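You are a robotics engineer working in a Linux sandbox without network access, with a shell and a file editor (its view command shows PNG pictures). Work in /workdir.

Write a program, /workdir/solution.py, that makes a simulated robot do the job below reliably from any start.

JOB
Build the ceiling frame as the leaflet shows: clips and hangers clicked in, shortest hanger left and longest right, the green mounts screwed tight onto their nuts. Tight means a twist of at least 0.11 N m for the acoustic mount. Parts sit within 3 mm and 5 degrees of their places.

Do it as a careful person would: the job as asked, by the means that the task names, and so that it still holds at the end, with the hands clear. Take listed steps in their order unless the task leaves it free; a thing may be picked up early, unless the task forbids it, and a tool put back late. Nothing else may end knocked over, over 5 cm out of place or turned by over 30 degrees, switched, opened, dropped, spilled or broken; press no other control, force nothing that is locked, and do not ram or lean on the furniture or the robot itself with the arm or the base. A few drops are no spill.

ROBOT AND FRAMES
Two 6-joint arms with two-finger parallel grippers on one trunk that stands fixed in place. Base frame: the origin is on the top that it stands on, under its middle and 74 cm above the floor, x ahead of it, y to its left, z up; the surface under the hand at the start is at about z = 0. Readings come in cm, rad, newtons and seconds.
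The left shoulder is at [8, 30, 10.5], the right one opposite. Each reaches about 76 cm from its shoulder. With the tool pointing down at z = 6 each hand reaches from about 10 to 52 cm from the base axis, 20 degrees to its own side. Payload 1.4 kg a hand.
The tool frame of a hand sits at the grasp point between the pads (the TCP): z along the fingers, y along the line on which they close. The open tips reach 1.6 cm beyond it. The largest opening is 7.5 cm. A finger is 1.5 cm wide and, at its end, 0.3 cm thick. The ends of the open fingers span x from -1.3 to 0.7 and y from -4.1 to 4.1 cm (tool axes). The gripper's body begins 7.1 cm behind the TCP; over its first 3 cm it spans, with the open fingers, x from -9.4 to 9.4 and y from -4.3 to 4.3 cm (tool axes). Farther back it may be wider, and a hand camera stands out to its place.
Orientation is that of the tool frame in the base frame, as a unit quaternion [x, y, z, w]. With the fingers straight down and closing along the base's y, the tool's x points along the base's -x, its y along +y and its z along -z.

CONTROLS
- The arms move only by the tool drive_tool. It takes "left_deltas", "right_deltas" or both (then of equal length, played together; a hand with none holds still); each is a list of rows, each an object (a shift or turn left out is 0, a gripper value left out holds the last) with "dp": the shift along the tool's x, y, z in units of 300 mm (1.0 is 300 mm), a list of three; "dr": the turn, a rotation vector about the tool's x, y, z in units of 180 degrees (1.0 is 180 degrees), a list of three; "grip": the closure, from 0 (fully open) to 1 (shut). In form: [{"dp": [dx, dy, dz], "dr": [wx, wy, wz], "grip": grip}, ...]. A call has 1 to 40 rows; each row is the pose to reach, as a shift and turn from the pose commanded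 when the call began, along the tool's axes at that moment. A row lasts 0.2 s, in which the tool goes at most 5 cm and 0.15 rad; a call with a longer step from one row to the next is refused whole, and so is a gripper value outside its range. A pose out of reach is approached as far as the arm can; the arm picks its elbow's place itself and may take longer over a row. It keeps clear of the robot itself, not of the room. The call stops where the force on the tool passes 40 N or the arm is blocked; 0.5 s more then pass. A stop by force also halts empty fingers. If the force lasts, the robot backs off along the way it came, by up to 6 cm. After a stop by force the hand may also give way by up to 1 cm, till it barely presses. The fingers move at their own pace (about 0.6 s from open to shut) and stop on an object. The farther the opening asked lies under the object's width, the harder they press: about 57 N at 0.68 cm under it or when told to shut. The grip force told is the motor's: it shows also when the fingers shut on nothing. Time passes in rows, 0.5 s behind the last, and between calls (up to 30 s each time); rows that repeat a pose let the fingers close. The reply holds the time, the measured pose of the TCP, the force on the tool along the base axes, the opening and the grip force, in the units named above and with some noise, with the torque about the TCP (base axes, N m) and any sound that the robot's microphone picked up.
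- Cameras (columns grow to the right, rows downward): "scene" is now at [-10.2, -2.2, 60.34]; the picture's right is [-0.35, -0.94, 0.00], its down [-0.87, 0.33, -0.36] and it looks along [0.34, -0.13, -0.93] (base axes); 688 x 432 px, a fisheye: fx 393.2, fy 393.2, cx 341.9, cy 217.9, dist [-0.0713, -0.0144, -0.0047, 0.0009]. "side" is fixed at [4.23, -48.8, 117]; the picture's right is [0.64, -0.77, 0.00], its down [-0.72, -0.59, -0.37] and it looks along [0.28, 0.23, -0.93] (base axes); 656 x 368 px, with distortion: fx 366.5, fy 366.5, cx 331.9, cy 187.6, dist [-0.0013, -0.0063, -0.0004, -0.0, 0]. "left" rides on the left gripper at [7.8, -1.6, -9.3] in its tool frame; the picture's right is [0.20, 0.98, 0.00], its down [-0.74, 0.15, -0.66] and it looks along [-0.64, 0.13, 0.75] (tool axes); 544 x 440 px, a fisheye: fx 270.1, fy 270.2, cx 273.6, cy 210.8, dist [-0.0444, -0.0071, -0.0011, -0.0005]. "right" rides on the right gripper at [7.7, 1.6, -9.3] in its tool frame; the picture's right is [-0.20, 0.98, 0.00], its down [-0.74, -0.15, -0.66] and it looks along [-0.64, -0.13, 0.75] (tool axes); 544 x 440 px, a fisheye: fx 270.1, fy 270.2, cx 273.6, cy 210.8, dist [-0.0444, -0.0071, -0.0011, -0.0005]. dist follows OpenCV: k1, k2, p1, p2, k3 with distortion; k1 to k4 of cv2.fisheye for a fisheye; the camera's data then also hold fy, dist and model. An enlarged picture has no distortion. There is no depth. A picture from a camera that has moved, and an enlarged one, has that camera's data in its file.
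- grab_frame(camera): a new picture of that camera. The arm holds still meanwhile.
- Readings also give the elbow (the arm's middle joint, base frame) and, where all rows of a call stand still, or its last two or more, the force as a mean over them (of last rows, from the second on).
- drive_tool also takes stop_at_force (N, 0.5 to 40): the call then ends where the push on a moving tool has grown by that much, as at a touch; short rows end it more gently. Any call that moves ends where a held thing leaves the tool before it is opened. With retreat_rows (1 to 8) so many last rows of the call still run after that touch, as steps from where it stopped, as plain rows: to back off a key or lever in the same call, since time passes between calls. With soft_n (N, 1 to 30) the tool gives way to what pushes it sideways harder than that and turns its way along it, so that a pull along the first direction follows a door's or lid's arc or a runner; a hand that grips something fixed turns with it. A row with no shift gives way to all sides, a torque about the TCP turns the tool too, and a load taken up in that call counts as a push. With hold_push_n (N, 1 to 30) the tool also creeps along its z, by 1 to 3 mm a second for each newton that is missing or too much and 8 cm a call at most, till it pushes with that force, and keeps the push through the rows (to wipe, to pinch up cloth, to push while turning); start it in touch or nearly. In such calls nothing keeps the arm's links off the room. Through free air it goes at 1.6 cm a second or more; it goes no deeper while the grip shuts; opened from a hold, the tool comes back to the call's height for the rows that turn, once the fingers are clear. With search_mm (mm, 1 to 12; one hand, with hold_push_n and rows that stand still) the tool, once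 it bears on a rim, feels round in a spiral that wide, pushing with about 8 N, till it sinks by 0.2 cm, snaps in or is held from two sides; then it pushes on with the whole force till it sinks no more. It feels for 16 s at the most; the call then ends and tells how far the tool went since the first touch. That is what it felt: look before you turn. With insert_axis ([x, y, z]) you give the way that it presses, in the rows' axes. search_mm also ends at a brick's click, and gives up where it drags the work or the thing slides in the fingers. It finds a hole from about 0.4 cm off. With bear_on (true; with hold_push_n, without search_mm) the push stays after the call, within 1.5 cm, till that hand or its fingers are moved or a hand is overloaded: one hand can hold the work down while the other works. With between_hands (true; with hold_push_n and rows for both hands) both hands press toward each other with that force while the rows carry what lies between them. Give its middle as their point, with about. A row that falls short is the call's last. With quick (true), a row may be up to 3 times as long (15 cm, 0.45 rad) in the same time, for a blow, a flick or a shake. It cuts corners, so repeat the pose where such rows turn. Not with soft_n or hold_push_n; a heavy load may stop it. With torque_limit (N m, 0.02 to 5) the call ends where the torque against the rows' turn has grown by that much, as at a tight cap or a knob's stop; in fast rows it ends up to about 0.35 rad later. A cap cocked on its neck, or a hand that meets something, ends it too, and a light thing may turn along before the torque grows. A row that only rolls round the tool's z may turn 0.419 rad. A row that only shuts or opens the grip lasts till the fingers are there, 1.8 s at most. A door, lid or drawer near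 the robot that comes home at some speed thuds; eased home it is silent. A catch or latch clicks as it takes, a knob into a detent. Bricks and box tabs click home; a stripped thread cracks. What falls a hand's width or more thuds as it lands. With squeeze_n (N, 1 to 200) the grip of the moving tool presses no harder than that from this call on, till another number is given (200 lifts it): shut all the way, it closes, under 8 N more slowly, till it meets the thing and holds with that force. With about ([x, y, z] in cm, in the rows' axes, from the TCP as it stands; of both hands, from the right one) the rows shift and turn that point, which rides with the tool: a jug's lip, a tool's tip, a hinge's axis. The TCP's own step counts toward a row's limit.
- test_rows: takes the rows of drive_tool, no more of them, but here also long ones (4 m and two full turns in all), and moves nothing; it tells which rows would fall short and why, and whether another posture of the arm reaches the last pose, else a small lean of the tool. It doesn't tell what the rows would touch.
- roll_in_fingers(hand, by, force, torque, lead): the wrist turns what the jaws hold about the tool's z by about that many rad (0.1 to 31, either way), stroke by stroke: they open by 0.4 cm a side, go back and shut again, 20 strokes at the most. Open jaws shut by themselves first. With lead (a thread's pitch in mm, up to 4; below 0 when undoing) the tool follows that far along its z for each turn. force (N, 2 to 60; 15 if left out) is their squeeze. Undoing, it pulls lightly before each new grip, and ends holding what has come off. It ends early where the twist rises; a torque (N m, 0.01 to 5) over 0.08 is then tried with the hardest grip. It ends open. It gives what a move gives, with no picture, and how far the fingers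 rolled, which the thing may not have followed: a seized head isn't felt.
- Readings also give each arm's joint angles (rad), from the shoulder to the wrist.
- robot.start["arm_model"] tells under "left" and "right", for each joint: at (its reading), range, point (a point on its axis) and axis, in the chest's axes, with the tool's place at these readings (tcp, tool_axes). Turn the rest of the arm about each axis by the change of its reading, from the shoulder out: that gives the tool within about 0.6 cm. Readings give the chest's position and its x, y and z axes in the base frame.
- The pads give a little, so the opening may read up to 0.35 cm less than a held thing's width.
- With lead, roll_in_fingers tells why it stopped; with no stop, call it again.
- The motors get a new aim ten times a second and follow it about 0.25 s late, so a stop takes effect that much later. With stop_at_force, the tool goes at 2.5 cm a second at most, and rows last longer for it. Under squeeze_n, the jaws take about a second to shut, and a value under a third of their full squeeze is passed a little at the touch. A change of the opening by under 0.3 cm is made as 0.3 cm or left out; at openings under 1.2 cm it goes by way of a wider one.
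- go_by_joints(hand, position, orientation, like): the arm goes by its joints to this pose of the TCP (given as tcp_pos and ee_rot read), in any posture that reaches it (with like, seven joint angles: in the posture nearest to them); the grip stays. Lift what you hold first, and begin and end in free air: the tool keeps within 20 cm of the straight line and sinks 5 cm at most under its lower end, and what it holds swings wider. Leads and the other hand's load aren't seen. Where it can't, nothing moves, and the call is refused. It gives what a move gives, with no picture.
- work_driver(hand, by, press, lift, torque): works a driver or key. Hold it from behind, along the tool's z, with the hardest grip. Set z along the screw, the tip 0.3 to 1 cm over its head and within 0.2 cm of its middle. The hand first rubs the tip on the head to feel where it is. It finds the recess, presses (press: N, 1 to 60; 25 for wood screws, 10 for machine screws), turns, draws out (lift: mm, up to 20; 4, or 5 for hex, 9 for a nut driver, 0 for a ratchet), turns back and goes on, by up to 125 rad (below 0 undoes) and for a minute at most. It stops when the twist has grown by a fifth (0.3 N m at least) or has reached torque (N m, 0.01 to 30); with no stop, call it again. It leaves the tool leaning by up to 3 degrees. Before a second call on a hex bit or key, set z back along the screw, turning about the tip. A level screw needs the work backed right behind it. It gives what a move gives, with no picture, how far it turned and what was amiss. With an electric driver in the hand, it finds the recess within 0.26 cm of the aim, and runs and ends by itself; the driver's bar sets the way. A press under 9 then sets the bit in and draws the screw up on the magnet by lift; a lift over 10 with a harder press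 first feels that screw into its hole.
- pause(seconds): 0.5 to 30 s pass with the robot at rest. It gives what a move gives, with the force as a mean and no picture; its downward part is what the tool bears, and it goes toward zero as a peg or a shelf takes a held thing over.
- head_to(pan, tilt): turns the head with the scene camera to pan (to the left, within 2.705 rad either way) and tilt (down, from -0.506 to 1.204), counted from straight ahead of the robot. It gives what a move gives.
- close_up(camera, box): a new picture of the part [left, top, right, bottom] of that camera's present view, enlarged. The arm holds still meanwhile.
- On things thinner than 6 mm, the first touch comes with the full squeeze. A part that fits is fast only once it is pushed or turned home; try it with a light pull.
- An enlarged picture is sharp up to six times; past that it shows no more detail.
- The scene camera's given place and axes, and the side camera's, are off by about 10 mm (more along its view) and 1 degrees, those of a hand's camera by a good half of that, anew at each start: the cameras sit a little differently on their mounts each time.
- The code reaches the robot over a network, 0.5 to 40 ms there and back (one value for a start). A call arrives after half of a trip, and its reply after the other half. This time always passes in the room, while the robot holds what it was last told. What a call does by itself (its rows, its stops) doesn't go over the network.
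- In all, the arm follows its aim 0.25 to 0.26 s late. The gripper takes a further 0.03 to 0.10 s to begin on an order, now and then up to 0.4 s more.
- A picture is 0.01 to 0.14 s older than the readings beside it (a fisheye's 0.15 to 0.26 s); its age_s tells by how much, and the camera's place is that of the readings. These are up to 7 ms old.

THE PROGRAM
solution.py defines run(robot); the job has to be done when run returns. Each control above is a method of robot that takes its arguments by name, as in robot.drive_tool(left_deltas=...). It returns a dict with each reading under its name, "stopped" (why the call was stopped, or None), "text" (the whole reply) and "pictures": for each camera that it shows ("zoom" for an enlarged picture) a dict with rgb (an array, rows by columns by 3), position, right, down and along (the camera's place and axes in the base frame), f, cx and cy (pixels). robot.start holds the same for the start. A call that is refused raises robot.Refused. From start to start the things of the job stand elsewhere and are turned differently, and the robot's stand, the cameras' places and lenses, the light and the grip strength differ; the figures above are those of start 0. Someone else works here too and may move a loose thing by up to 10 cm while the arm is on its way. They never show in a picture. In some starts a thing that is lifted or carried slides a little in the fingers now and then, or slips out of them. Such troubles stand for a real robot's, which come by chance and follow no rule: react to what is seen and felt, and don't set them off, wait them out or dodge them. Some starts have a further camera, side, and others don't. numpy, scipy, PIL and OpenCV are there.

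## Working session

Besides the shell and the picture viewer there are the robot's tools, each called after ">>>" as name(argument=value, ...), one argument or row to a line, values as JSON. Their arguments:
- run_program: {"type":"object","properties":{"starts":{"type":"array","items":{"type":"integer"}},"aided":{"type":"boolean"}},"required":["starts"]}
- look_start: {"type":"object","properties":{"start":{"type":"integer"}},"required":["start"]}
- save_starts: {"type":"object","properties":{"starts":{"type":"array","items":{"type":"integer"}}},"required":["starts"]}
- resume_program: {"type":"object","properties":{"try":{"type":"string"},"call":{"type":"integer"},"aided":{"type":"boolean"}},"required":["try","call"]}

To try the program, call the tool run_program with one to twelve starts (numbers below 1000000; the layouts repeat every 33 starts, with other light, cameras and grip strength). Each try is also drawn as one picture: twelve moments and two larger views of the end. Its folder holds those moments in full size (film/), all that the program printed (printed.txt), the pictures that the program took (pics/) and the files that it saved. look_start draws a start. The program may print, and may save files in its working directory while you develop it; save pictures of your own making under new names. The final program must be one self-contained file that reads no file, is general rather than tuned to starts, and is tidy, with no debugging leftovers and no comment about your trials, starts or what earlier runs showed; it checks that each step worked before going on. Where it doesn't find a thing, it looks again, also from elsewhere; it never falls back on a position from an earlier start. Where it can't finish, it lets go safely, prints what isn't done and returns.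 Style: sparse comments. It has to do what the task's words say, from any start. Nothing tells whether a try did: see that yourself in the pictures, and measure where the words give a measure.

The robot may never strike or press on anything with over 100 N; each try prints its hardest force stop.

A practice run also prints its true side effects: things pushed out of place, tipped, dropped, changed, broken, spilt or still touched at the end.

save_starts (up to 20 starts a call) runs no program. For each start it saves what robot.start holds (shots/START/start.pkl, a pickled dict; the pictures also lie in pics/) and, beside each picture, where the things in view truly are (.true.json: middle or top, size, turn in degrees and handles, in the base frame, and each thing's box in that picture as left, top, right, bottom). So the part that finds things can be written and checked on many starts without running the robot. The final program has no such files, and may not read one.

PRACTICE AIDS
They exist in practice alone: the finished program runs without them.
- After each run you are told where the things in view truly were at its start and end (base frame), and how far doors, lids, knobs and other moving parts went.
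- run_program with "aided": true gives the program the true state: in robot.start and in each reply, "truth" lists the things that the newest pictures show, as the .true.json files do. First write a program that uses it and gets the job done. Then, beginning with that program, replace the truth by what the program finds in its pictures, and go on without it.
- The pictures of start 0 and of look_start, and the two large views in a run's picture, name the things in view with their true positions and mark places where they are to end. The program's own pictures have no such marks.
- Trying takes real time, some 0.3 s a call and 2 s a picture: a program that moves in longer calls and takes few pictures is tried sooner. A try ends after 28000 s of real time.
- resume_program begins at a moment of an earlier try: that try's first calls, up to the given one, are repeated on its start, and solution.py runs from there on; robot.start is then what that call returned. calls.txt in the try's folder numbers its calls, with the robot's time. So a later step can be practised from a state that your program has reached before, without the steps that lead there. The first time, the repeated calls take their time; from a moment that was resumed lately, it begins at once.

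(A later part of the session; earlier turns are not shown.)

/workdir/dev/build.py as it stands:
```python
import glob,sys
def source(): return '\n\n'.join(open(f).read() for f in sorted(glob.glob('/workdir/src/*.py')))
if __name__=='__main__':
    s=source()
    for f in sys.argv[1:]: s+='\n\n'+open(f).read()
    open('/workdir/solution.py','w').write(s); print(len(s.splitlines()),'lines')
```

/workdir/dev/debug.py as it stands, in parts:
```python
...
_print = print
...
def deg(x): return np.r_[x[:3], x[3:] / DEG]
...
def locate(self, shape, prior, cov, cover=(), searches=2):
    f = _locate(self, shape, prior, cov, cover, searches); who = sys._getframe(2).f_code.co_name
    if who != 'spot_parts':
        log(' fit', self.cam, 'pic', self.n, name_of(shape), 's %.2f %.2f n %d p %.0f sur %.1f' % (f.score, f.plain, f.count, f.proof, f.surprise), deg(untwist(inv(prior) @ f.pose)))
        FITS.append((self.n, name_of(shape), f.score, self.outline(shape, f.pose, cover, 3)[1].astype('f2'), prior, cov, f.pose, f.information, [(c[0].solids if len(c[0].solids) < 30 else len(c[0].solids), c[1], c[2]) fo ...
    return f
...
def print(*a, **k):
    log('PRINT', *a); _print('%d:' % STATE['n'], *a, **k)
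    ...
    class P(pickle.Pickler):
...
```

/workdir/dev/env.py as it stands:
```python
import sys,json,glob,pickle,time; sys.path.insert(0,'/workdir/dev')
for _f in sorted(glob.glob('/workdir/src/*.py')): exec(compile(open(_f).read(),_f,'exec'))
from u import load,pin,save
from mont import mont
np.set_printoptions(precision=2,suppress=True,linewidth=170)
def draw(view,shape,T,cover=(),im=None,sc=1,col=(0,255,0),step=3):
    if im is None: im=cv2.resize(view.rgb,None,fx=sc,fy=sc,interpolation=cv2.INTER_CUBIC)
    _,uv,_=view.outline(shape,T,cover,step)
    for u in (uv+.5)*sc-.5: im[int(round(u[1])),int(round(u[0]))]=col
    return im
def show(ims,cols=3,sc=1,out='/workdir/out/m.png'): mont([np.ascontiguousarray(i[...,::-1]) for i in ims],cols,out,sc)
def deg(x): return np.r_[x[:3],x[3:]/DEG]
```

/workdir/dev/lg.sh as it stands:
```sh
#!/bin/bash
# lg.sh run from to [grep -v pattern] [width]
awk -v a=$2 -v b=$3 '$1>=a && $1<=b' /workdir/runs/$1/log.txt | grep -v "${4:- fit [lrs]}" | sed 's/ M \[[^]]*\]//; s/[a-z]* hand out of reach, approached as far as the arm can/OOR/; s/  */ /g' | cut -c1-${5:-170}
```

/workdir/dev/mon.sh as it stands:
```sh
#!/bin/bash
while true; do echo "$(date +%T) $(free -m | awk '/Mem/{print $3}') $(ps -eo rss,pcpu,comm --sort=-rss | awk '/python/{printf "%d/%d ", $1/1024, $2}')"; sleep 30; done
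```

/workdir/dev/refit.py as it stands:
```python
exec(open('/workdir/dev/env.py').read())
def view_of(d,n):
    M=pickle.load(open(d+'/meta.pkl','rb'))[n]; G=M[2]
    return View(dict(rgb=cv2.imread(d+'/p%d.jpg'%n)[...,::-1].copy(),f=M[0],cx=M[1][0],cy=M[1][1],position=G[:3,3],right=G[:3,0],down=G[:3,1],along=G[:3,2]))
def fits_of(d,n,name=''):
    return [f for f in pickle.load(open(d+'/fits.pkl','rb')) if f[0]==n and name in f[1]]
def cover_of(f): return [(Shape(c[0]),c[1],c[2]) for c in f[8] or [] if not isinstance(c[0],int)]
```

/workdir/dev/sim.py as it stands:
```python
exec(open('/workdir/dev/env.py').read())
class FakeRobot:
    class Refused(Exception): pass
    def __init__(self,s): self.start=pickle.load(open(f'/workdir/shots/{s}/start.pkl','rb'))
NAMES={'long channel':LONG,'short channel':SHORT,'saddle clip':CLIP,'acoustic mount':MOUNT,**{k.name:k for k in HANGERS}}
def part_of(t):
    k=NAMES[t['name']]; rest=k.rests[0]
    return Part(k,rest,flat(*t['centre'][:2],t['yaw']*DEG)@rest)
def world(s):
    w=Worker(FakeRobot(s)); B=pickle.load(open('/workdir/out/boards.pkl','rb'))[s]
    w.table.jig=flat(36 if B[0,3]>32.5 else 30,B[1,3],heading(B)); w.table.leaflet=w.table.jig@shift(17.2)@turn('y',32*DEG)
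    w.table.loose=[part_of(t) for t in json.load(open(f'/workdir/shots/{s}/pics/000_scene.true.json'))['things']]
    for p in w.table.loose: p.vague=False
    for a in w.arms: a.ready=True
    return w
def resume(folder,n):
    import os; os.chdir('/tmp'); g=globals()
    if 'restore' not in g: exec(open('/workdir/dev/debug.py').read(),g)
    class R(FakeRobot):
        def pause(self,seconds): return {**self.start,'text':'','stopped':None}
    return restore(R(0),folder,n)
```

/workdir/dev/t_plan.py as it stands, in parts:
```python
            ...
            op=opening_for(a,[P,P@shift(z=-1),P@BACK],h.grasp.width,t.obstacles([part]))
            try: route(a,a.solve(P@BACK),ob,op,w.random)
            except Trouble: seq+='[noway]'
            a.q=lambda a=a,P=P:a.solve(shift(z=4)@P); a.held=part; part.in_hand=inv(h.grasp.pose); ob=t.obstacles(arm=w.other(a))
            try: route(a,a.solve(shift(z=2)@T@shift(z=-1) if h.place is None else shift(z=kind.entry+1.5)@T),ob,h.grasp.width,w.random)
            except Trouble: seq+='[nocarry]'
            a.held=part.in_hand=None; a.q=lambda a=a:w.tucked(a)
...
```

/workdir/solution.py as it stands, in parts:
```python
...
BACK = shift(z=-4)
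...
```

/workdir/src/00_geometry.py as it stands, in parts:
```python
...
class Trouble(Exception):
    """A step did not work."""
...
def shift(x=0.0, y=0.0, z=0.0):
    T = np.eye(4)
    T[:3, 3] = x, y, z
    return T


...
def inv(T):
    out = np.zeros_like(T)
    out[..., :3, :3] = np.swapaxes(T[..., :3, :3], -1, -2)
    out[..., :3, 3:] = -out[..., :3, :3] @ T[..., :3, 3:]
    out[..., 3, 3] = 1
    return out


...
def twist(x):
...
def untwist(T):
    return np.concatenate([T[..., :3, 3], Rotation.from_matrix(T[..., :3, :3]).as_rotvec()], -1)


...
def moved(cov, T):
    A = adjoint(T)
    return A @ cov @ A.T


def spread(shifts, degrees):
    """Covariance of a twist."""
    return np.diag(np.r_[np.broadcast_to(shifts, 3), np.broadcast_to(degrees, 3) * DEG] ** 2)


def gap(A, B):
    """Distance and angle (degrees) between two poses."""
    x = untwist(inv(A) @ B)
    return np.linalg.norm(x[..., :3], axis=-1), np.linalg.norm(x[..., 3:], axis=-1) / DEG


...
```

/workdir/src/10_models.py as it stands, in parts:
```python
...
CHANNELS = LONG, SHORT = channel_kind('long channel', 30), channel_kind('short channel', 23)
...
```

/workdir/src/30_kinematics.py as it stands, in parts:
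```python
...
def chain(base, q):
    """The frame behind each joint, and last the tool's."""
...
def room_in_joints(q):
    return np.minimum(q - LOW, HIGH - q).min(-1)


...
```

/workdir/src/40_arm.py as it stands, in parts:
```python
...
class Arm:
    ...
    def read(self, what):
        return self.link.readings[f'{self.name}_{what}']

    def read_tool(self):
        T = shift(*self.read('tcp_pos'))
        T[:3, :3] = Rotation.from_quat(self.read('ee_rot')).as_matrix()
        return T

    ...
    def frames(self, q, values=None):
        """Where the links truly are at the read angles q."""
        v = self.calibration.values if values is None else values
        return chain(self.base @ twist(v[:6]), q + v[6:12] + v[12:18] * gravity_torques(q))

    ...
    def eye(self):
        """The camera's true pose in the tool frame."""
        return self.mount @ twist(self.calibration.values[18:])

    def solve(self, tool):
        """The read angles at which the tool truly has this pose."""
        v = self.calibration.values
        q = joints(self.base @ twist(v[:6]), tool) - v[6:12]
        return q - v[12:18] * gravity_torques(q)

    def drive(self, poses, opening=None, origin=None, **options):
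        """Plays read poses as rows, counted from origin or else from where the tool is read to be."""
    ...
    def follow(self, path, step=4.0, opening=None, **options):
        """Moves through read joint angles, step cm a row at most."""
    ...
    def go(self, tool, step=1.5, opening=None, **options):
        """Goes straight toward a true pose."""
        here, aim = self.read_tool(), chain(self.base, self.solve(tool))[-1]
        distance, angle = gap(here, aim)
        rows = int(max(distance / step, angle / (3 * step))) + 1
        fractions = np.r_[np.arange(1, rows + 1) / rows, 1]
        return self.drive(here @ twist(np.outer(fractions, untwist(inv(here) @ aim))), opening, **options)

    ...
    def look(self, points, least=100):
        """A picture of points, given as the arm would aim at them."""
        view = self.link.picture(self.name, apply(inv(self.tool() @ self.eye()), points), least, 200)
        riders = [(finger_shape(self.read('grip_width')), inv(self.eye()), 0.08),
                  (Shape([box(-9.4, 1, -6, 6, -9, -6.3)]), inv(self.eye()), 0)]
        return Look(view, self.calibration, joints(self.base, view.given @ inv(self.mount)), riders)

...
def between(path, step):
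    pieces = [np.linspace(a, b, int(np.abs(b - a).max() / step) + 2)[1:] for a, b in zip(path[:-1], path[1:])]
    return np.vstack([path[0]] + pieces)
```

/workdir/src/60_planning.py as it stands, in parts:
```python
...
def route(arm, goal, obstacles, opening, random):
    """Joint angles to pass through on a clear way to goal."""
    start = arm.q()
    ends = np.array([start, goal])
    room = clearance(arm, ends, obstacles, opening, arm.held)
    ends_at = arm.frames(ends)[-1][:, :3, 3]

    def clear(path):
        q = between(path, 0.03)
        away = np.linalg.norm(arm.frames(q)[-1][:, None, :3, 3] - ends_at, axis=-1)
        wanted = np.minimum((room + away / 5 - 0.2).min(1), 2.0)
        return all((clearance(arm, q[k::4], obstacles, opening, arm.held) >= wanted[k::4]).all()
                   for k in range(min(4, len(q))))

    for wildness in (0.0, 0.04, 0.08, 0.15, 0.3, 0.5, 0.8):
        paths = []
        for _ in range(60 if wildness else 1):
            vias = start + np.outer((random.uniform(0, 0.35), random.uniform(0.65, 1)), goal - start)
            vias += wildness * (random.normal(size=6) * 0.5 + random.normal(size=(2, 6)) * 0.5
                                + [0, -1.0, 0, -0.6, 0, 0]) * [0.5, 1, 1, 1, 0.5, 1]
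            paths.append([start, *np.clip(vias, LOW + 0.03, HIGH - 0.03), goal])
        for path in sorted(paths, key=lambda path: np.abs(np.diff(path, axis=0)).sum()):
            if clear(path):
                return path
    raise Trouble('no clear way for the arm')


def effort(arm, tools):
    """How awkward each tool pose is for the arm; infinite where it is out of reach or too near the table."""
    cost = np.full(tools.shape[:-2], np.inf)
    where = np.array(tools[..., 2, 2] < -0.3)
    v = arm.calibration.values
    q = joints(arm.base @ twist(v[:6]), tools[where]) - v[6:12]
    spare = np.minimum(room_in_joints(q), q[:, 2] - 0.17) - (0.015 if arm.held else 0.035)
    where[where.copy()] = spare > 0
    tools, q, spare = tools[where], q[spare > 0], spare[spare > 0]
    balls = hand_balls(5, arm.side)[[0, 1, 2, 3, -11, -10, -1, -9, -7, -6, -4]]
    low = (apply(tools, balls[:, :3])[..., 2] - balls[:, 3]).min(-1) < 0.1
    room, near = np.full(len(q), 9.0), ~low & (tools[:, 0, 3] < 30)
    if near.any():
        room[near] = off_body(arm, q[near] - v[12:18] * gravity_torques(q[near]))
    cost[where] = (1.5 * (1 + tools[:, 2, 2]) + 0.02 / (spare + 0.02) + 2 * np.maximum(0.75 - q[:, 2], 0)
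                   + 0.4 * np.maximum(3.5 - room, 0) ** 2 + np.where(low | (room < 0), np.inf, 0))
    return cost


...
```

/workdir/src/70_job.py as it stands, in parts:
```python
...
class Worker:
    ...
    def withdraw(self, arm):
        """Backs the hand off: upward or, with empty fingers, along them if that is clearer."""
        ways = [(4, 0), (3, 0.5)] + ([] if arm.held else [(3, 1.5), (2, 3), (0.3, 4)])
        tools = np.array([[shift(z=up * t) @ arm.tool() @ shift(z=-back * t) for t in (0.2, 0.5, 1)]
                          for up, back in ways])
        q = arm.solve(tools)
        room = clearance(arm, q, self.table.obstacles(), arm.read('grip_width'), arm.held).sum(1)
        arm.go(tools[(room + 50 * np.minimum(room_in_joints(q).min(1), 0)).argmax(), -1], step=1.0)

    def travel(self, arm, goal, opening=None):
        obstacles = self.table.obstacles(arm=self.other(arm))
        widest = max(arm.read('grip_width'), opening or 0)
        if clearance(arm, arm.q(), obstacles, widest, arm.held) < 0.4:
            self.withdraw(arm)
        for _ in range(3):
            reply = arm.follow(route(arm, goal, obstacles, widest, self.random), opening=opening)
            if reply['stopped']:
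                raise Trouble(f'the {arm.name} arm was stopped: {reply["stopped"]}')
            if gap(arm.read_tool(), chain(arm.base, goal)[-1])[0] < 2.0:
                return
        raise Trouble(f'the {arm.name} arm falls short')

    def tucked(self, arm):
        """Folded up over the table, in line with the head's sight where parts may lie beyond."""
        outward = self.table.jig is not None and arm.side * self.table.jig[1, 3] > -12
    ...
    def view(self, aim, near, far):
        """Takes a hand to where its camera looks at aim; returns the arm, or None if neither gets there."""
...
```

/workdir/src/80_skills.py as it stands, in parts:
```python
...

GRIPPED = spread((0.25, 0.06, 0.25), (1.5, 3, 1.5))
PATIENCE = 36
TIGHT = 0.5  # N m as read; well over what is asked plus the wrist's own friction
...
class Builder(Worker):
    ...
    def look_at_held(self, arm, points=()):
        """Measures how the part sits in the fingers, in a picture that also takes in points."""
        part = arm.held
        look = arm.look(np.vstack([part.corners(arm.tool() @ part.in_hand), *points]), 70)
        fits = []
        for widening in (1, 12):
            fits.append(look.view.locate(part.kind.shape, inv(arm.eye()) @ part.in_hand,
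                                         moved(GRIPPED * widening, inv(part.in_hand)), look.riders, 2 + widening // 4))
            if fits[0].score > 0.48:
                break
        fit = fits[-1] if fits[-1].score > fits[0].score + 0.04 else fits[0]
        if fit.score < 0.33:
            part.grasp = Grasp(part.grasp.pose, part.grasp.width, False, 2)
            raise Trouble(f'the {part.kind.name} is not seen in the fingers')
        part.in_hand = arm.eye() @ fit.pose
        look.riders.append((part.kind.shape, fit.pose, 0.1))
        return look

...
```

```bash
cd /workdir; cat > /tmp/roll.py <<'E'
exec(open('/workdir/dev/refit.py').read())
for d,n in (('038_start7',181),('038_start7',231),('038_start14',172),('038_start6',149),('038_start6',198),('038_start1',387)):
    d='/workdir/runs/'+d; f=fits_of(d,n,'channel')[0]; v=view_of(d,n); k=LONG if 'long' in f[1] else SHORT
    for sd in (1.5,.5,.3):
        c=f[5].copy(); c[3]*=sd/1.5; c[:,3]*=sd/1.5
        r=v.locate(k.shape,f[4],c,cover_of(f),2); print(d[-7:],n,sd,'%.2f p %.0f'%(r.score,r.proof),deg(untwist(inv(f[4])@r.pose)))
E
python3 /tmp/roll.py; dev/lg.sh 038_start6 296 318 ; dev/lg.sh 038_start1 380 399 '\. drive'
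```

```text
_start7 181 1.5 0.49 p 2 [ 0.08 -0.04 -0.05 -1.42  0.16 -0.05]
_start7 181 0.5 0.50 p 2 [ 0.06 -0.   -0.01 -0.13  0.15 -0.03]
_start7 181 0.3 0.50 p 2 [ 0.06 -0.   -0.01 -0.05  0.15 -0.03]
_start7 231 1.5 0.49 p 2 [ 0.05  0.01  0.    0.3  -0.02 -0.02]
_start7 231 0.5 0.50 p 2 [ 0.02  0.    0.01  0.08 -0.03 -0.01]
_start7 231 0.3 0.49 p 2 [ 0.02 -0.    0.01  0.03 -0.02 -0.01]
start14 172 1.5 0.65 p 3 [-0.32 -0.06 -0.72 -3.17  0.69 -0.65]
start14 172 0.5 0.66 p 4 [-0.39  0.02 -0.77 -0.22  0.75 -0.65]
start14 172 0.3 0.66 p 4 [-0.39  0.02 -0.77 -0.04  0.75 -0.65]
_start6 149 1.5 0.64 p 1 [ 0.06 -0.12 -0.11 -3.98  0.03 -0.02]
_start6 149 0.5 0.66 p 4 [-0.04  0.    0.01  0.16 -0.03 -0.02]
_start6 149 0.3 0.66 p 4 [-0.03 -0.    0.    0.07 -0.03 -0.02]
_start6 198 1.5 0.69 p 47 [ 0.12 -0.   -0.73  0.13 -3.17 -0.45]
_start6 198 0.5 0.69 p 47 [ 0.12 -0.   -0.73  0.04 -3.16 -0.45]
_start6 198 0.3 0.69 p 47 [ 0.12 -0.   -0.73  0.01 -3.16 -0.45]
_start1 387 1.5 0.68 p 29 [-0.07  0.   -0.62 -0.08  1.8   0.06]
_start1 387 0.5 0.69 p 29 [-0.07  0.01 -0.62 -0.03  1.8   0.06]
_start1 387 0.3 0.69 p 29 [-0.07  0.01 -0.62 -0.01  1.8   0.06]
 296 454.2 . drive r 6 [12.6 1.12 5.5 ] F [ 0.2 0.1 -1.1] w 4.63 53.1 
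 298 455.6 HOP short channel right [13.6 0.6 0.9] lean 0 to [ 35.2 -17.4 5.3] lean 0 w 4.7 PLACE cost 2.7
 299 459.0 . drive r 13 [ 34.82 -16.6 8.43] F [-1.2 -0.4 0. ] w 4.63 53.3 
 301 461.1 . drive r 4 [ 35. -16.92 6.6 ] F [-0.4 1.5 -1. ] w 4.63 53.4 
 302 462.1 . drive r 2 [ 35.05 -16.94 6.59] F [ 0.4 0.9 -1.5] w 4.63 52.9 
 303 463.1 . drive r 2 [ 35.09 -16.86 6.52] F [1.4 0.8 0.3] w 4.63 52.3 
 304 464.0 . drive r 2 [ 35.07 -16.86 6.53] F [ 0.7 -0.2 -1.3] w 4.63 53.0 
 305 464.0 LINEUP [ 0.17 -0.1 1.36] [ 1.01 0.4 -0.18]
 306 466.1 . drive r 2 [ 34.89 -16.73 6.63] F [ 1.6 -0.3 -0.8] w 4.63 52.5 
 307 466.1 LINEUP [-0.09 -0.16 1.45] [-0.57 0.15 -0.22]
 308 467.8 . drive r 2 [ 34.94 -16.71 6.76] F [ 1.2 0.4 -1.5] w 4.63 53.3 
 309 468.7 . drive r 2 [ 34.92 -16.62 6.76] F [ 0.3 -0.9 -1.1] w 4.63 53.1 
 310 468.7 LINEUP [-0.09 -0.02 1.63] [-0.59 -0.04 -0.1 ]
 311 473.4 . drive r 17 [ 35.1 -16.3 6.11] F [1.2 0. 0.9] w 4.63 52.7 
 312 474.3 . drive r 2 [ 35.09 -16.28 6.02] F [ 2.4 -0.4 3.7] w 4.63 52.6 
 313 475.3 . drive r 2 [ 35.09 -16.28 6.01] F [ 3.2 -0.8 6.5] w 4.63 53.0 
 314 476.2 . drive r 2 [ 35.09 -16.28 5.99] F [2.8 0.1 8. ] w 4.63 53.2 
 315 477.2 . drive r 2 [ 35.1 -16.32 6.03] F [-0.1 0.1 1.8] w 4.63 52.5 
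 315 477.2 SEATED [0.07 0.31 0.89]
 316 478.9 . drive r 6 [ 35.04 -16.34 9.37] F [ 2.6 1.6 -0.6] w 4.63 53.1 
 316 478.9 ! trouble in fit the short channel does not go in
 316 478.9 PRINT Setback: the short channel does not go in
 317 480.0 HOP short channel right [13.6 0.6 0.9] lean 0 to [ 35.2 -17.4 5.3] lean 0 w 4.7 PLACE cost 4.7
 318 480.8 . drive r 1 [ 34.97 -16.66 8.07] F [ 1.3 1.3 -0.3] w 4.63 52.7 
 380 593.7 fit left pic 380 short channel s 0.60 0.64 n 744 p 40 sur 0.3 [ 0.09 0.06 0.01 -0.12 0.07 0.15]
 380 593.7 fit left pic 380 short channel s 0.60 0.64 n 744 p 40 sur 0.2 [ 0.09 0.06 0.01 -0.11 0.07 0.15]
 384 598.7 fit left pic 384 short channel s 0.64 0.59 n 308 p 30 sur 0.9 [ 0.08 -0.04 0.15 0.1 -0.37 -0.41]
 385 600.0 HOP short channel left [33.2 51.8 0.9] lean 8 to [33.6 1.7 5.4] lean 8 w 4.7 PLACE cost 2.8
 385 600.0 > fit left 
 387 604.0 fit left pic 387 short channel s 0.68 0.68 n 288 p 29 sur 2.4 [-0.07 0. -0.62 -0.09 1.8 0.06]
 387 604.0 fit left pic 387 frame s 0.66 0.66 n 1116 p 458 sur 1.1 [ 0.02 -0.1 -0.1 -0.14 -0.14 -0.07]
 392 608.5 fit left pic 392 short channel s 0.70 0.69 n 298 p 31 sur 0.1 [ 0. 0.01 -0.01 0.11 0. 0.02]
 392 608.5 fit left pic 392 frame s 0.63 0.63 n 1128 p 429 sur 1.1 [ 0.01 -0.04 -0.01 -0.03 -0.17 -0.14]
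 392 608.5 LINEUP [0.03 0.04 1.58] [ 0.13 -0.24 0.04]
 397 617.0 SEATED [ 0.36 -0.17 0.49]
 398 618.8 ! trouble in fit the short channel does not go in
 398 618.8 PRINT Setback: the short channel does not go in
 399 619.8 HOP short channel left [33.2 51.8 0.9] lean 8 to [33.6 1.7 5.4] lean 8 w 4.7 PLACE cost 4.8
 399 619.8 > fit left 
```

```bash
cd /workdir; python3 - <<'E'
import sys; sys.path.insert(0,'/workdir/dev'); from ed import sub
sub('80','''GRIPPED = spread((0.25, 0.06, 0.25), (1.5, 3, 1.5))
''','')
sub('80','''        fits = []
        for widening in (1, 12):
            fits.append(look.view.locate(part.kind.shape, inv(arm.eye()) @ part.in_hand,
                                         moved(GRIPPED * widening, inv(part.in_hand)), look.riders, 2 + widening // 4))
''','''        fits, doubt = [], spread((0.25, 0.06, 0.25), (0.4 if part.kind in CHANNELS else 1.5, 3, 1.5))
        for widening in (1, 12):
            fits.append(look.view.locate(part.kind.shape, inv(arm.eye()) @ part.in_hand,
                                         moved(doubt * widening, inv(part.in_hand)), look.riders, 2 + widening // 4))
''')
E
dev/lg.sh 038_start9 722 765 ; dev/lg.sh 038_start29 1000 1013;  grep -n "40\b.*N\|stopped\|passed" runs/038_start14/log.txt | cut -c1-260 | head -5
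```

```text
 722 1019.0 . drive r 2 [ 35.59 -16.34 12.23] F [-1.3 -0.9 -1.9] w 0.99 55.6 
 722 1019.0 SEATED [-0.07 0.03 0.11]
 723 1020.5 . drive r 5 [ 35.55 -16.37 12.13] F [-0.4 -0.9 6.1] w 0.99 56.2 
 724 1022.0 . drive r 5 [ 35.53 -16.36 12.03] F [-0.6 -1.1 11.3] w 0.99 55.9 
 725 1023.6 . drive r 5 [ 35.58 -16.4 11.93] F [-1. -1.2 17. ] w 0.99 56.4 
 726 1025.1 . drive r 5 [ 35.75 -16.49 11.77] F [ 0. 0.1 22.9] w 0.99 56.3 heard: snap
 727 1028.4 . drive r 14 [ 35.75 -16.35 12.09] F [ 0.7 -0.7 -0.6] w 0.99 56.3 
 727 1028.4 PRESS 24 True
 728 1029.6 . drive r 2 [ 35.57 -16.35 11.99] F [-1. -1. -0.8] w 1.98 0.1 
 729 1031.3 . drive r 6 [ 35.29 -16.41 17.02] F [1.9 0.5 1.5] w 1.98 0.0 
 730 1032.4 HOP long hanger left [15.5 42.4 1.1] lean 36 to [16. -0.5 7.6] lean 60 w 0.6 spot cost 8.0
 731 1035.7 . drive r 12 [ 18.72 -49.38 13.31] F [ 1.1 -0.4 1.9] w 1.98 0.1 
 731 1035.7 > pick left long hanger 
 732 1038.5 . drive l 11 [17.65 46.92 4.35] F [-0.6 -1.4 0.1] w 2.79 0.1 
 734 1040.6 . drive l 5 [16.64 45.44 2.58] F [0.7 0.9 0.3] w 2.79 0.2 
 736 1042.6 . drive l 5 [15.98 44.48 1.19] F [2. 4.6 3.6] w 2.77 0.0 
 737 1043.7 . drive l 2 [15.93 44.48 1.21] F [3.4 6.3 5.5] w 2.77 0.0 
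 738 1044.6 . drive l 2 [15.97 44.43 1.16] F [2.7 3.2 8. ] w 2.77 0.1 
 739 1046.3 . drive l 6 [14.64 42.5 2.9 ] F [-0.1 0.6 -0.9] w 2.79 0.0 
 739 1046.3 ! trouble in pick the left hand has met something
 739 1046.3 PRINT Setback: the left hand has met something
 740 1047.4 HOP long hanger left [15.3 42.2 1.1] lean 36 to [12.9 -9.1 7.6] lean 60 w 0.6 spot cost 10.0
 740 1047.4 > pick left long hanger 
 741 1049.1 . drive l 5 [14.74 42.54 5.9 ] F [-0.6 1.2 -0.9] w 2.79 0.1 OOR: row 4 (row 4: joint 4 at its end (1 is at the shoulder); short by 0.4 cm and 0.0 rad)
 742 1050.3 . drive l 3 [17.55 46.47 4.8 ] F [-2.2 -2.4 -0.2] w 2.79 0.2 
 744 1052.3 . drive l 5 [16.81 45.61 2.5 ] F [0.2 0.9 0.2] w 2.79 0.1 
 746 1054.4 . drive l 5 [16.08 44.74 1.18] F [3.7 3.6 5.2] w 2.77 0.0 
 747 1055.3 . drive l 2 [16.08 44.7 1.18] F [5.2 5.6 6.4] w 2.77 0.0 
 748 1056.3 . drive l 2 [16.12 44.69 1.16] F [ 4.5 6.6 10. ] w 2.77 0.2 
 749 1058.2 . drive l 7 [14.2 42.04 3.74] F [-0.3 0. -0.9] w 2.79 0.0 
 749 1058.2 ! trouble in pick the left hand has met something
 749 1058.2 PRINT Setback: the left hand has met something
 750 1059.2 HOP long hanger left [15.3 42.2 1.1] lean 12 to [35.8 18.1 2.1] lean 12 w 0.6 spot cost 10.6
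 750 1059.2 > pick left long hanger 
 751 1060.9 . drive l 5 [14.28 42.12 5.62] F [-0.9 -1.2 -1.3] w 2.79 0.2 OOR: row 3 (row 3: joint 4 at its end (1 is at the shoulder); short by 0.5 cm and 0.0 rad)
 752 1062.8 . drive l 7 [16.54 45.24 5.98] F [0.7 1.1 0.8] w 2.79 0.1 
 754 1064.9 . drive l 5 [16.27 45.04 3.43] F [-0.1 -0.1 0.6] w 2.79 0.1 
 756 1067.0 . drive l 5 [15.85 44.4 1.6 ] F [-1.3 -1.4 2.5] w 2.79 0.0 
 757 1068.2 . drive l 2 {'squeeze_n': 200} [15.7 44.47 1.59] F [-0.1 -0.8 0.8] w 0.42 55.7 
 758 1069.9 . drive l 6 [15.69 44.34 5.14] F [ 0. -0.6 -0.7] w 0.42 55.5 
 760 1071.2 HOP long hanger left [15.3 42.3 1.1] lean 12 to [31.5 14.3 2.1] lean 12 w 0.6 spot cost 10.4
 760 1071.2 > put_down left 
 761 1077.9 . drive l 28 [30.24 13.81 5.4 ] F [ 2.8 -2.3 0. ] w 0.42 55.2 
 763 1079.3 . drive l 3 [30.39 13.72 3.41] F [-0.5 0.4 -0.3] w 0.42 56.2 
 764 1080.5 . drive l 3 [30.46 13.83 2.66] F [-0.8 -0.5 -0.3] w 0.42 56.1 
 765 1081.4 . drive l 2 [30.45 13.81 2.36] F [ 0.2 -0.3 0.5] w 0.42 56.1 
1000 1622.1 . drive l 2 [30.59 -2.54 17.48] F [-0.1 -1.4 2.1] w 4.9 0.0 
1000 1622.1 TURNED 1459 True
1001 1623.2 . drive l 2 {'squeeze_n': 200} [30.52 -2.43 17.32] F [-0.8 0.6 0.6] w 5.6 0.1 
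1002 1624.9 . drive l 6 [29.06 -2.54 22.12] F [-0.2 -0.3 -0.8] w 5.6 0.1 
1003 1625.9 HOP mount left [61.3 37.4 1.5] lean 32 to [30.5 8.7 14.9] lean 32 w 3.8 PLACE cost 4.1
1003 1625.9 > pick left mount 
1004 1631.5 . drive l 22 [58.78 37.98 7.03] F [0.6 0. 1.6] w 6.0 0.1 
1006 1633.3 . drive l 4 [58.9 38.44 4.64] F [-2.3 -1.4 -0.6] w 6.0 0.1 
1007 1634.3 . drive l 2 [59.49 38.48 5.05] F [-2.7 -0.9 0.6] w 6.0 0.0 
1009 1636.1 . drive l 4 [60.17 38.21 3.57] F [-2.6 -0.1 0.2] w 6.0 0.0 
1010 1637.0 . drive l 2 [60.52 37.97 3.58] F [4.4 1.5 1. ] w 6.0 0.0 
1011 1638.0 . drive l 2 [60.36 37.96 3.2 ] F [6.4 2.6 0.4] w 6.0 0.0 
1012 1639.0 . drive l 2 [60.19 37.86 3.03] F [0.5 0.9 0.3] w 6.0 0.0 
1012 1639.0 ! trouble in pick the fingers do not get to the mount
1012 1639.0 PRINT Setback: the fingers do not get to the mount
1013 1640.0 HOP mount left [61.2 37.7 1.5] lean 32 to [30.4 8.6 14.9] lean 32 w 3.8 PLACE cost 4.1
1013 1640.0 > pick left mount 
385: 243  340.0 LINEUP [-0.01 -0.29  1.49] [-0.02 -0.05 -0.13]
517: 340  463.4 LINEUP [ 0.04 -0.16  3.63] [-1.58 -0.51 -1.07]
649: 440  602.8 PRINT Setback: the clip is gone
1505: 840 1080.0 PRINT Setback: the short hanger is gone
2054:1201 1614.5  . drive r 2 {'hold_push_n': 8, 'search_mm': 4, 'insert_axis': [0.4173504228430991, -0.024310263282720724, 0.9084204068886915]} [35.83  3.4  13.65] F [-0.4 -0.4  1.2] M [ 0.06 -0.03  0.01] w 3.66 50.6 the right tool went since the first touch:
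```

```bash
cd /workdir; grep -n "stop" runs/038_start14/log.txt | grep -v "torque" | cut -c1-300 | head -5; dev/lg.sh 038_start9 1095 1120; dev/lg.sh 038_start29 726 736
```

```text
2054:1201 1614.5  . drive r 2 {'hold_push_n': 8, 'search_mm': 4, 'insert_axis': [0.4173504228430991, -0.024310263282720724, 0.9084204068886915]} [35.83  3.4  13.65] F [-0.4 -0.4  1.2] M [ 0.06 -0.03  0.01] w 3.66 50.6 the right tool went since the first touch: [-0.1, 0.06, -0.72] | stops so far: 1, 
2056:1202 1615.6  . drive r 2  [35.87  3.4  13.65] F [-0.2  0.1  0.4] M [0.02 0.05 0.  ] w 4.66 0.0 stops so far: 1, the hardest at 40 N
2057:1203 1617.4  . drive r 6  [35.09  2.43 17.73] F [ 0.3 -0.3 -0.9] M [ 0.03 -0.01 -0.04] w 4.66 0.1 stops so far: 1, the hardest at 40 N
2059:1205 1622.9  . drive r 18  [ 18.54 -49.55  13.59] F [ 2.1 -1.8  0.8] M [-0.01  0.02 -0.07] w 4.66 0.1 stops so far: 1, the hardest at 40 N
2060:1206 1626.6  . drive l 16  [35.57  3.41 15.76] F [-1.2  1.3 -0.3] M [-0.02  0.   -0.04] w 5.56 0.0 stops so far: 1, the hardest at 40 N
1095 1731.6 . drive l 4 [53.25 16.12 4.27] F [-1.3 -0.1 0.1] w 5.9 0.0 
1096 1733.2 . drive l 2 {'squeeze_n': 200} [53.37 16.08 4.27] F [-0.7 0.4 0.5] w 3.7 55.6 
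1097 1735.0 . drive l 6 [53.25 15.99 7.6 ] F [1.4 0.1 0.7] w 3.7 55.7 
1099 1736.3 HOP mount left [54. 16.1 1.5] lean 40 to [ 36.4 -16.7 14.9] lean 40 w 3.8 PLACE cost 4.7
1100 1739.5 . drive l 13 [ 35.15 -17.54 18.88] F [ 3. -5. 2.] w 3.7 56.6 
1102 1742.5 . drive l 4 [ 35.09 -17.75 17.32] F [-0.2 0.8 -1.6] w 3.7 56.2 
1103 1743.5 . drive l 2 [ 35.17 -17.74 17.22] F [ 0.2 -0.4 -0.3] w 3.7 56.1 
1104 1743.5 LINEUP [-0.39 -0.08 1.27] [ 0.34 0.35 -0.15]
1105 1746.1 . drive l 2 [ 35.56 -17.55 17.18] F [-1.3 2.1 -1.5] w 3.7 55.6 
1106 1747.0 . drive l 2 [ 35.56 -17.69 17.24] F [ 0.4 -1.9 1.8] w 3.7 55.7 
1107 1748.0 . drive l 2 [ 35.52 -17.67 17.27] F [-1.2 1.2 -1.2] w 3.7 55.9 
1108 1748.9 . drive l 2 [ 35.55 -17.65 17.28] F [ 0.3 -0.6 -1.5] w 3.7 55.7 
1109 1748.9 LINEUP [0.12 0.07 1.3 ] [-0.52 0.98 -0.05]
1110 1751.8 . drive l 3 [ 35.42 -17.75 17.29] F [ 1.5 -1.5 -0.1] w 3.7 56.0 
1111 1752.8 . drive l 2 [ 35.42 -17.73 17.26] F [ 2.1 -1.8 2.1] w 3.7 56.2 
1112 1753.7 . drive l 2 [ 35.42 -17.77 17.25] F [ 2.2 -1.4 3.1] w 3.7 55.9 
1113 1754.6 . drive l 2 [ 35.44 -17.77 17.23] F [ 0.9 -0.6 2.7] w 3.7 56.0 
1114 1755.6 . drive l 2 [ 35.36 -17.58 17.51] F [-0.6 2.2 -1.8] w 3.7 55.8 
1114 1755.6 SEATED [-0.01 0.17 1.54]
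1115 1774.5 . drive l 2 {'hold_push_n': 8, 'search_mm': 4, 'insert_axis': [0.6441678817025402, -0.031396705297161494, 0.7642394828058512]} [ 35.49 -17.67 17.2 ] F [ 0.8 -
1116 1776.3 . drive l 6 [ 35.85 -18.05 18.05] F [-0.4 0.9 -1.4] w 3.67 56.3 
1116 1776.3 SEARCHED [ 0.54 -0.41 1.8 ]
1117 1777.8 . drive l 5 [ 35.86 -18.01 22.57] F [-1.1 1.9 -1.8] w 3.67 56.1 
1117 1777.8 ! trouble in fit the mount does not go in
1117 1777.8 PRINT Setback: the mount does not go in
1118 1778.8 HOP mount left [54. 16.1 1.5] lean 40 to [ 36.3 -16.8 14.9] lean 40 w 3.8 PLACE cost 5.2
1119 1780.4 . drive l 5 [ 35.43 -17.76 18.43] F [-2. 3.8 -2.4] w 3.67 56.4 
 726 1030.1 . drive l 2 [ 29.01 -18.54 7.94] F [-0.5 -0.3 2. ] w 0.46 57.6 
 727 1031.0 . drive l 2 [ 29.02 -18.46 7.98] F [ 0.1 0. -0.9] w 0.46 57.5 
 727 1031.0 DOWN True [ 0.28 -0.23 -0.01]
 728 1032.1 . drive l 2 [ 29.03 -18.46 7.95] F [-0.1 0. -0.9] w 2.66 0.2 
 729 1033.9 . drive l 6 [ 26.69 -17.65 10.68] F [-0.1 1. -0.5] w 2.66 0.1 
 730 1034.9 HOP long hanger right [ 29.9 -17.8 5.8] lean 18 to [30.3 -1.9 14.2] lean 18 w 1.0 PLACE cost 3.5
 730 1034.9 PRINT Setback: no clear way for the arm
 731 1038.5 HOP long hanger right [ 29.9 -17.8 5.8] lean 30 to [30.1 -1.9 14.1] lean 30 w 1.0 PLACE cost 4.0
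 731 1038.5 PRINT Setback: no clear way for the arm
 732 1042.3 HOP long hanger right [ 29.9 -17.8 5.8] lean 42 to [29.9 -1.9 14. ] lean 42 w 1.0 PLACE cost 5.0
 732 1042.3 PRINT Setback: no clear way for the arm
 733 1045.9 HOP long hanger right [ 29.9 -17.8 5.8] lean 18 to [30.3 -1.9 14.2] lean 18 w 1.0 PLACE cost 5.5
 733 1045.9 PRINT Setback: no clear way for the arm
 734 1049.5 HOP long hanger left [ 29.9 -17.8 5.8] lean 42 to [29.9 -1.9 14. ] lean 42 w 1.0 PLACE cost 5.9
 734 1049.5 > pick left long hanger 
 735 1051.1 . drive l 4 [ 26.95 -18. 15.1 ] F [-2.9 7.2 -3.8] w 3.16 0.1 
```

```bash
cd /workdir; cat > exp/t13.py <<'E'
def _run(robot):
    w = Builder(robot); arm = w.arms[1]
    for q2 in (0.3, 0.45, 0.6):
        q = np.array([-0.3, 1.1 - 0.55 * q2, q2, 1.45 - 0.3 * q2, -0.2, -0.7]); arm.follow([arm.q(), q]); robot.pause(seconds=3); w.link('pause', seconds=0.5)
        for rows, hold in ((1, 1), (6, 1), (3, 4)):
            for d in (-0.6, 0.6):
                here = arm.read_tool(); aim = shift(z=d) @ here
                arm.drive(here @ twist(np.outer(np.r_[np.arange(1, rows + 1) / rows, np.ones(hold)], untwist(inv(here) @ aim))))
                out = []
                for k in range(5):
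                    out.append('%.2f/%.2f/%.0f' % (*(arm.read_tool() - aim)[[0, 2], 3], arm.read('wrist_force')[0])); w.link('pause', seconds=0.5)
                _print('q2 %.2f rows %d+%d d %.1f' % (arm.q()[2], rows, hold, d), *out)
E
python3 dev/build.py dev/debug.py exp/t13.py
```

```text
2051 lines
```

>>> run_program(
  starts=[7],
)

```text
start 7: the program ran to its end; ended at 138 s after 117 calls; force stops 0; side effects: none; picture: runs/041_start7/film.png
truly, at the start (base frame, cm): long channel middle [21.0, -17.8, 0.9], turned -14.0 degrees; long channel middle [43.9, -28.9, 0.9], turned 0.0 degrees; short channel middle [33.9, 25.4, 0.9], turned 6.0 degrees; short channel middle [33.0, 34.5, 0.9], turned 0.0 degrees; short channel middle [38.2, 46.0, 0.9], turned 176.0 degrees; saddle clip middle [21.5, -39.0, 1.6], turned 3.0 degrees; saddle clip middle [10.8, -46.8, 1.6], turned -96.0 degrees; saddle clip middle [29.6, -41.3, 1.6], turned -129.0 degrees; saddle clip middle [27.5, -50.3, 1.6], turned -108.0 degrees; saddle clip middle [44.2, -47.2, 1.6], turned 171.0 degrees; saddle clip middle [53.5, -51.2, 1.6], turned 176.0 degrees; short hanger middle [34.5, 53.2, 1.3], turned -174.0 degrees; medium hanger middle [54.2, 55.1, 1.3], turned 148.0 degrees; long hanger middle [18.5, 47.1, 1.0], turned -121.0 degrees; acoustic mount middle [50.9, 30.4, 1.5], turned -71.0 degrees; acoustic mount middle [60.0, 32.5, 1.5], turned 45.0 degrees
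truly, at the end (base frame, cm): long channel middle [21.0, -17.8, 0.9], turned -14.0 degrees; long channel middle [43.9, -28.9, 0.9], turned 0.0 degrees; short channel middle [33.9, 25.4, 0.9], turned 6.0 degrees; short channel middle [33.0, 34.5, 0.9], turned 0.0 degrees; short channel middle [38.2, 46.0, 0.9], turned 176.0 degrees; saddle clip middle [21.5, -39.0, 1.6], turned 3.0 degrees; saddle clip middle [10.8, -46.8, 1.6], turned -96.0 degrees; saddle clip middle [29.6, -41.3, 1.6], turned -129.0 degrees; saddle clip middle [27.5, -50.3, 1.6], turned -108.0 degrees; saddle clip middle [44.2, -47.2, 1.6], turned 171.0 degrees; saddle clip middle [53.5, -51.2, 1.6], turned 176.0 degrees; short hanger middle [34.5, 53.2, 1.3], turned -174.0 degrees; medium hanger middle [54.2, 55.1, 1.3], turned 148.0 degrees; long hanger middle [18.5, 47.1, 1.0], turned -121.0 degrees; acoustic mount middle [50.9, 30.4, 1.5], turned -71.0 degrees; acoustic mount middle [60.0, 32.5, 1.5], turned 45.0 degrees
q2 0.43 rows 1+1 d -0.6 0.01/-0.26/3 0.00/-0.27/3 0.00/-0.27/2 0.00/-0.26/3 0.00/-0.26/2
q2 0.38 rows 1+1 d 0.6 0.18/1.01/-2 0.18/1.01/-2 0.18/1.01/-2 0.18/1.01/-2 0.18/1.01/-1
q2 0.37 rows 6+1 d -0.6 0.11/0.04/1 0.11/0.03/0 0.11/0.02/0 0.11/0.02/1 0.11/0.01/1
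q2 0.33 rows 6+1 d 0.6 0.11/-0.16/-2 0.11/-0.16/-2 0.11/-0.15/-2 0.11/-0.15/-2 0.11/-0.15/-2
q2 0.35 rows 3+4 d -0.6 -0.11/-0.63/4 -0.11/-0.63/2 -0.11/-0.63/2 -0.11/-0.63/1 -0.11/-0.63/2
q2 0.31 rows 3+4 d 0.6 0.07/0.88/-3 0.08/0.88/-2 0.08/0.88/-2 0.08/0.88/-2 0.08/0.88/-2
q2 0.50 rows 1+1 d -0.6 0.02/0.10/3 0.02/0.09/2 0.02/0.09/3 0.02/0.09/2 0.02/0.09/2
q2 0.46 rows 1+1 d 0.6 0.04/0.84/-3 0.07/0.79/-3 0.07/0.79/-2 0.07/0.79/-2 0.07/0.79/-2
q2 0.50 rows 6+1 d -0.6 -0.01/-0.82/2 -0.01/-0.82/3 -0.01/-0.82/2 -0.01/-0.82/2 -0.02/-0.82/2
q2 0.46 rows 6+1 d 0.6 0.10/0.76/-2 0.11/0.76/-2 0.11/0.76/-2 0.11/0.76/-3 0.11/0.76/-3
q2 0.49 rows 3+4 d -0.6 -0.15/-0.64/1 -0.15/-0.64/2 -0.15/-0.64/1 -0.15/-0.64/2 -0.15/-0.64/3
q2 0.45 rows 3+4 d 0.6 0.15/0.54/-2 0.15/0.54/-2 0.16/0.54/-2 0.16/0.54/-3 0.16/0.54/-2
q2 0.63 rows 1+1 d -0.6 0.17/0.15/1 0.17/0.15/2 0.16/0.15/1 0.16/0.15/1 0.16/0.15/2
q2 0.62 rows 1+1 d 0.6 -0.06/-0.30/-1 -0.05/-0.30/-2 -0.05/-0.29/-1 -0.05/-0.28/-1 -0.05/-0.28/-0
q2 0.63 rows 6+1 d -0.6 0.10/0.48/1 0.10/0.48/1 0.10/0.48/1 0.10/0.48/1 0.10/0.47/1
q2 0.59 rows 6+1 d 0.6 0.07/0.22/-2 0.07/0.22/-1 0.07/0.23/-2 0.07/0.23/-2 0.07/0.23/-2
q2 0.63 rows 3+4 d -0.6 -0.12/-0.56/2 -0.12/-0.56/2 -0.13/-0.56/1 -0.13/-0.56/2 -0.13/-0.56/1
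q2 0.60 rows 3+4 d 0.6 0.13/0.21/-1 0.13/0.22/-2 0.13/0.22/-2 0.13/0.23/-1 0.13/0.23/-2
real 65 s, cpu 1 s
```

```bash
cd /workdir; python3 - <<'E'
import sys; sys.path.insert(0,'/workdir/dev'); from ed import sub
sub('60','''    cost[where] = (1.5 * (1 + tools[:, 2, 2]) + 0.02 / (spare + 0.02) + 2 * np.maximum(0.75 - q[:, 2], 0)
''','''    stretched = np.interp(q[:, 2], (0.2, 0.55, 0.8), (3, 0.5, 0))
    cost[where] = (1.5 * (1 + tools[:, 2, 2]) + 0.02 / (spare + 0.02) + stretched
''')
sub('60','''    def clear(path):
        q = between(path, 0.03)
        away = np.linalg.norm(arm.frames(q)[-1][:, None, :3, 3] - ends_at, axis=-1)
        wanted = np.minimum((room + away / 5 - 0.2).min(1), 2.0)
''','''    def clear(path, margin):
        q = between(path, 0.03)
        away = np.linalg.norm(arm.frames(q)[-1][:, None, :3, 3] - ends_at, axis=-1)
        wanted = np.minimum((room + away * margin / 10 - 0.2).min(1), margin)
''')
sub('60','''    for wildness in (0.0, 0.04, 0.08, 0.15, 0.3, 0.5, 0.8):
''','''    for margin, wildness in itertools.product((2.0, 1.2), (0.0, 0.04, 0.08, 0.15, 0.3, 0.5, 0.8)):
''')
sub('60','''            if clear(path):
                return path
    raise Trouble('no clear way for the arm')
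''','''            if clear(path, margin):
                return path
    return None
''')
sub('70','''        for _ in range(3):
            reply = arm.follow(route(arm, goal, obstacles, widest, self.random), opening=opening)
            if reply['stopped']:
                raise Trouble(f'the {arm.name} arm was stopped: {reply["stopped"]}')
            if gap(arm.read_tool(), chain(arm.base, goal)[-1])[0] < 2.0:
                return
        raise Trouble(f'the {arm.name} arm falls short')
''','''        for _ in range(3):
            path = route(arm, goal, obstacles, widest, self.random)
            if path is None:
                self.withdraw(arm)
            elif stopped := arm.follow(path, opening=opening)['stopped']:
                raise Trouble(f'the {arm.name} arm was stopped: {stopped}')
            elif gap(arm.read_tool(), chain(arm.base, goal)[-1])[0] < 2.0:
                return
        raise Trouble(f'the {arm.name} arm does not get through')
''')
sub('70','''        ways = [(4, 0), (3, 0.5)] + ([] if arm.held else [(3, 1.5), (2, 3), (0.3, 4)])
''','''        ways = [(4, 0), (3, 0.5), (2, 0.5)] + ([] if arm.held else [(3, 1.5), (2, 3), (0.3, 4)])
''')
sub('70','''        arm.go(tools[(room + 50 * np.minimum(room_in_joints(q).min(1), 0)).argmax(), -1], step=1.0)
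''','''        spare = np.minimum(room_in_joints(q), (q[..., 2] - 0.35) / 4).min(1)
        arm.go(tools[(room + 50 * np.minimum(spare, 0)).argmax(), -1], step=1.0)
''')
s=open('/workdir/dev/t_plan.py').read()
s=s.replace("            try: route(a,a.solve(P@BACK),ob,op,w.random)\n            except Trouble: seq+='[noway]'","            if not route(a,a.solve(P@BACK),ob,op,w.random): seq+='[noway]'\n            e=min(a.solve(P)[2],a.solve(T)[2]); seq+=('(e%.2f)'%e)*bool(e<.6)")
s=s.replace("            try: route(a,a.solve(shift(z=2)@T@shift(z=-1) if h.place is None else shift(z=kind.entry+1.5)@T),ob,h.grasp.width,w.random)\n            except Trouble: seq+='[nocarry]'","            if not route(a,a.solve(shift(z=2)@T@shift(z=-1) if h.place is None else shift(z=kind.entry+1.5)@T),ob,h.grasp.width,w.random): seq+='[nocarry]'")
open('/workdir/dev/t_plan.py','w').write(s)
E
export OMP_NUM_THREADS=1 OPENBLAS_NUM_THREADS=1; (python3 dev/t_plan.py $(seq 0 2 32) > /tmp/a.txt 2>&1 &  python3 dev/t_plan.py $(seq 1 2 31) > /tmp/b.txt 2>&1; wait); sort -n /tmp/a.txt /tmp/b.txt | grep "(e\|no\|FAIL\|LOST\|rror"
```

```text
0 -16 sc:L0R0 cc:R42(e0.44) sh:L52R12 mh:L18R52R12 lh:L0rL60R12 mm:L32R16 [168, 150, 150] 12s
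13 -27 sc:R8!2.3 cc:R36(e0.56) sh:L52R6 mh:L52R12 lh:L60R12 mm:R32R16 mm:L48(e0.48)R16 [246, 186, 150] 8s
20 -28 lc:R0rR0 cc:R36(e0.56) cc:R52r(e0.41)R6 sh:L60R6 mh:L52R12 lh:L68!1.5R12 mm:L16R16 [246, 186, 144] 11s
21 -25 sc:R8!1.0 cc:R42R6 cc:R54(e0.43)R6 sh:L52R6 mh:L18R52R12 lh:R44!1.6L60R12 mm:L24R16 [246, 180, 144] 13s
24 25 cc:L18!1.8 cc:R0L0 cc:R30L6 sh:L16rL52L6 mh:L34R52L12 lh:L4R60L12 mm:L55r(e0.29)L16 [246, 180, 132] 12s
```

```bash
cd /workdir; python3 dev/build.py dev/debug.py; pgrep -f mon.sh; tail -2 /tmp/mon.txt
```

```text
2041 lines
7606
10:14:38 518 151/98 16/0 
10:15:08 398 16/0 
```

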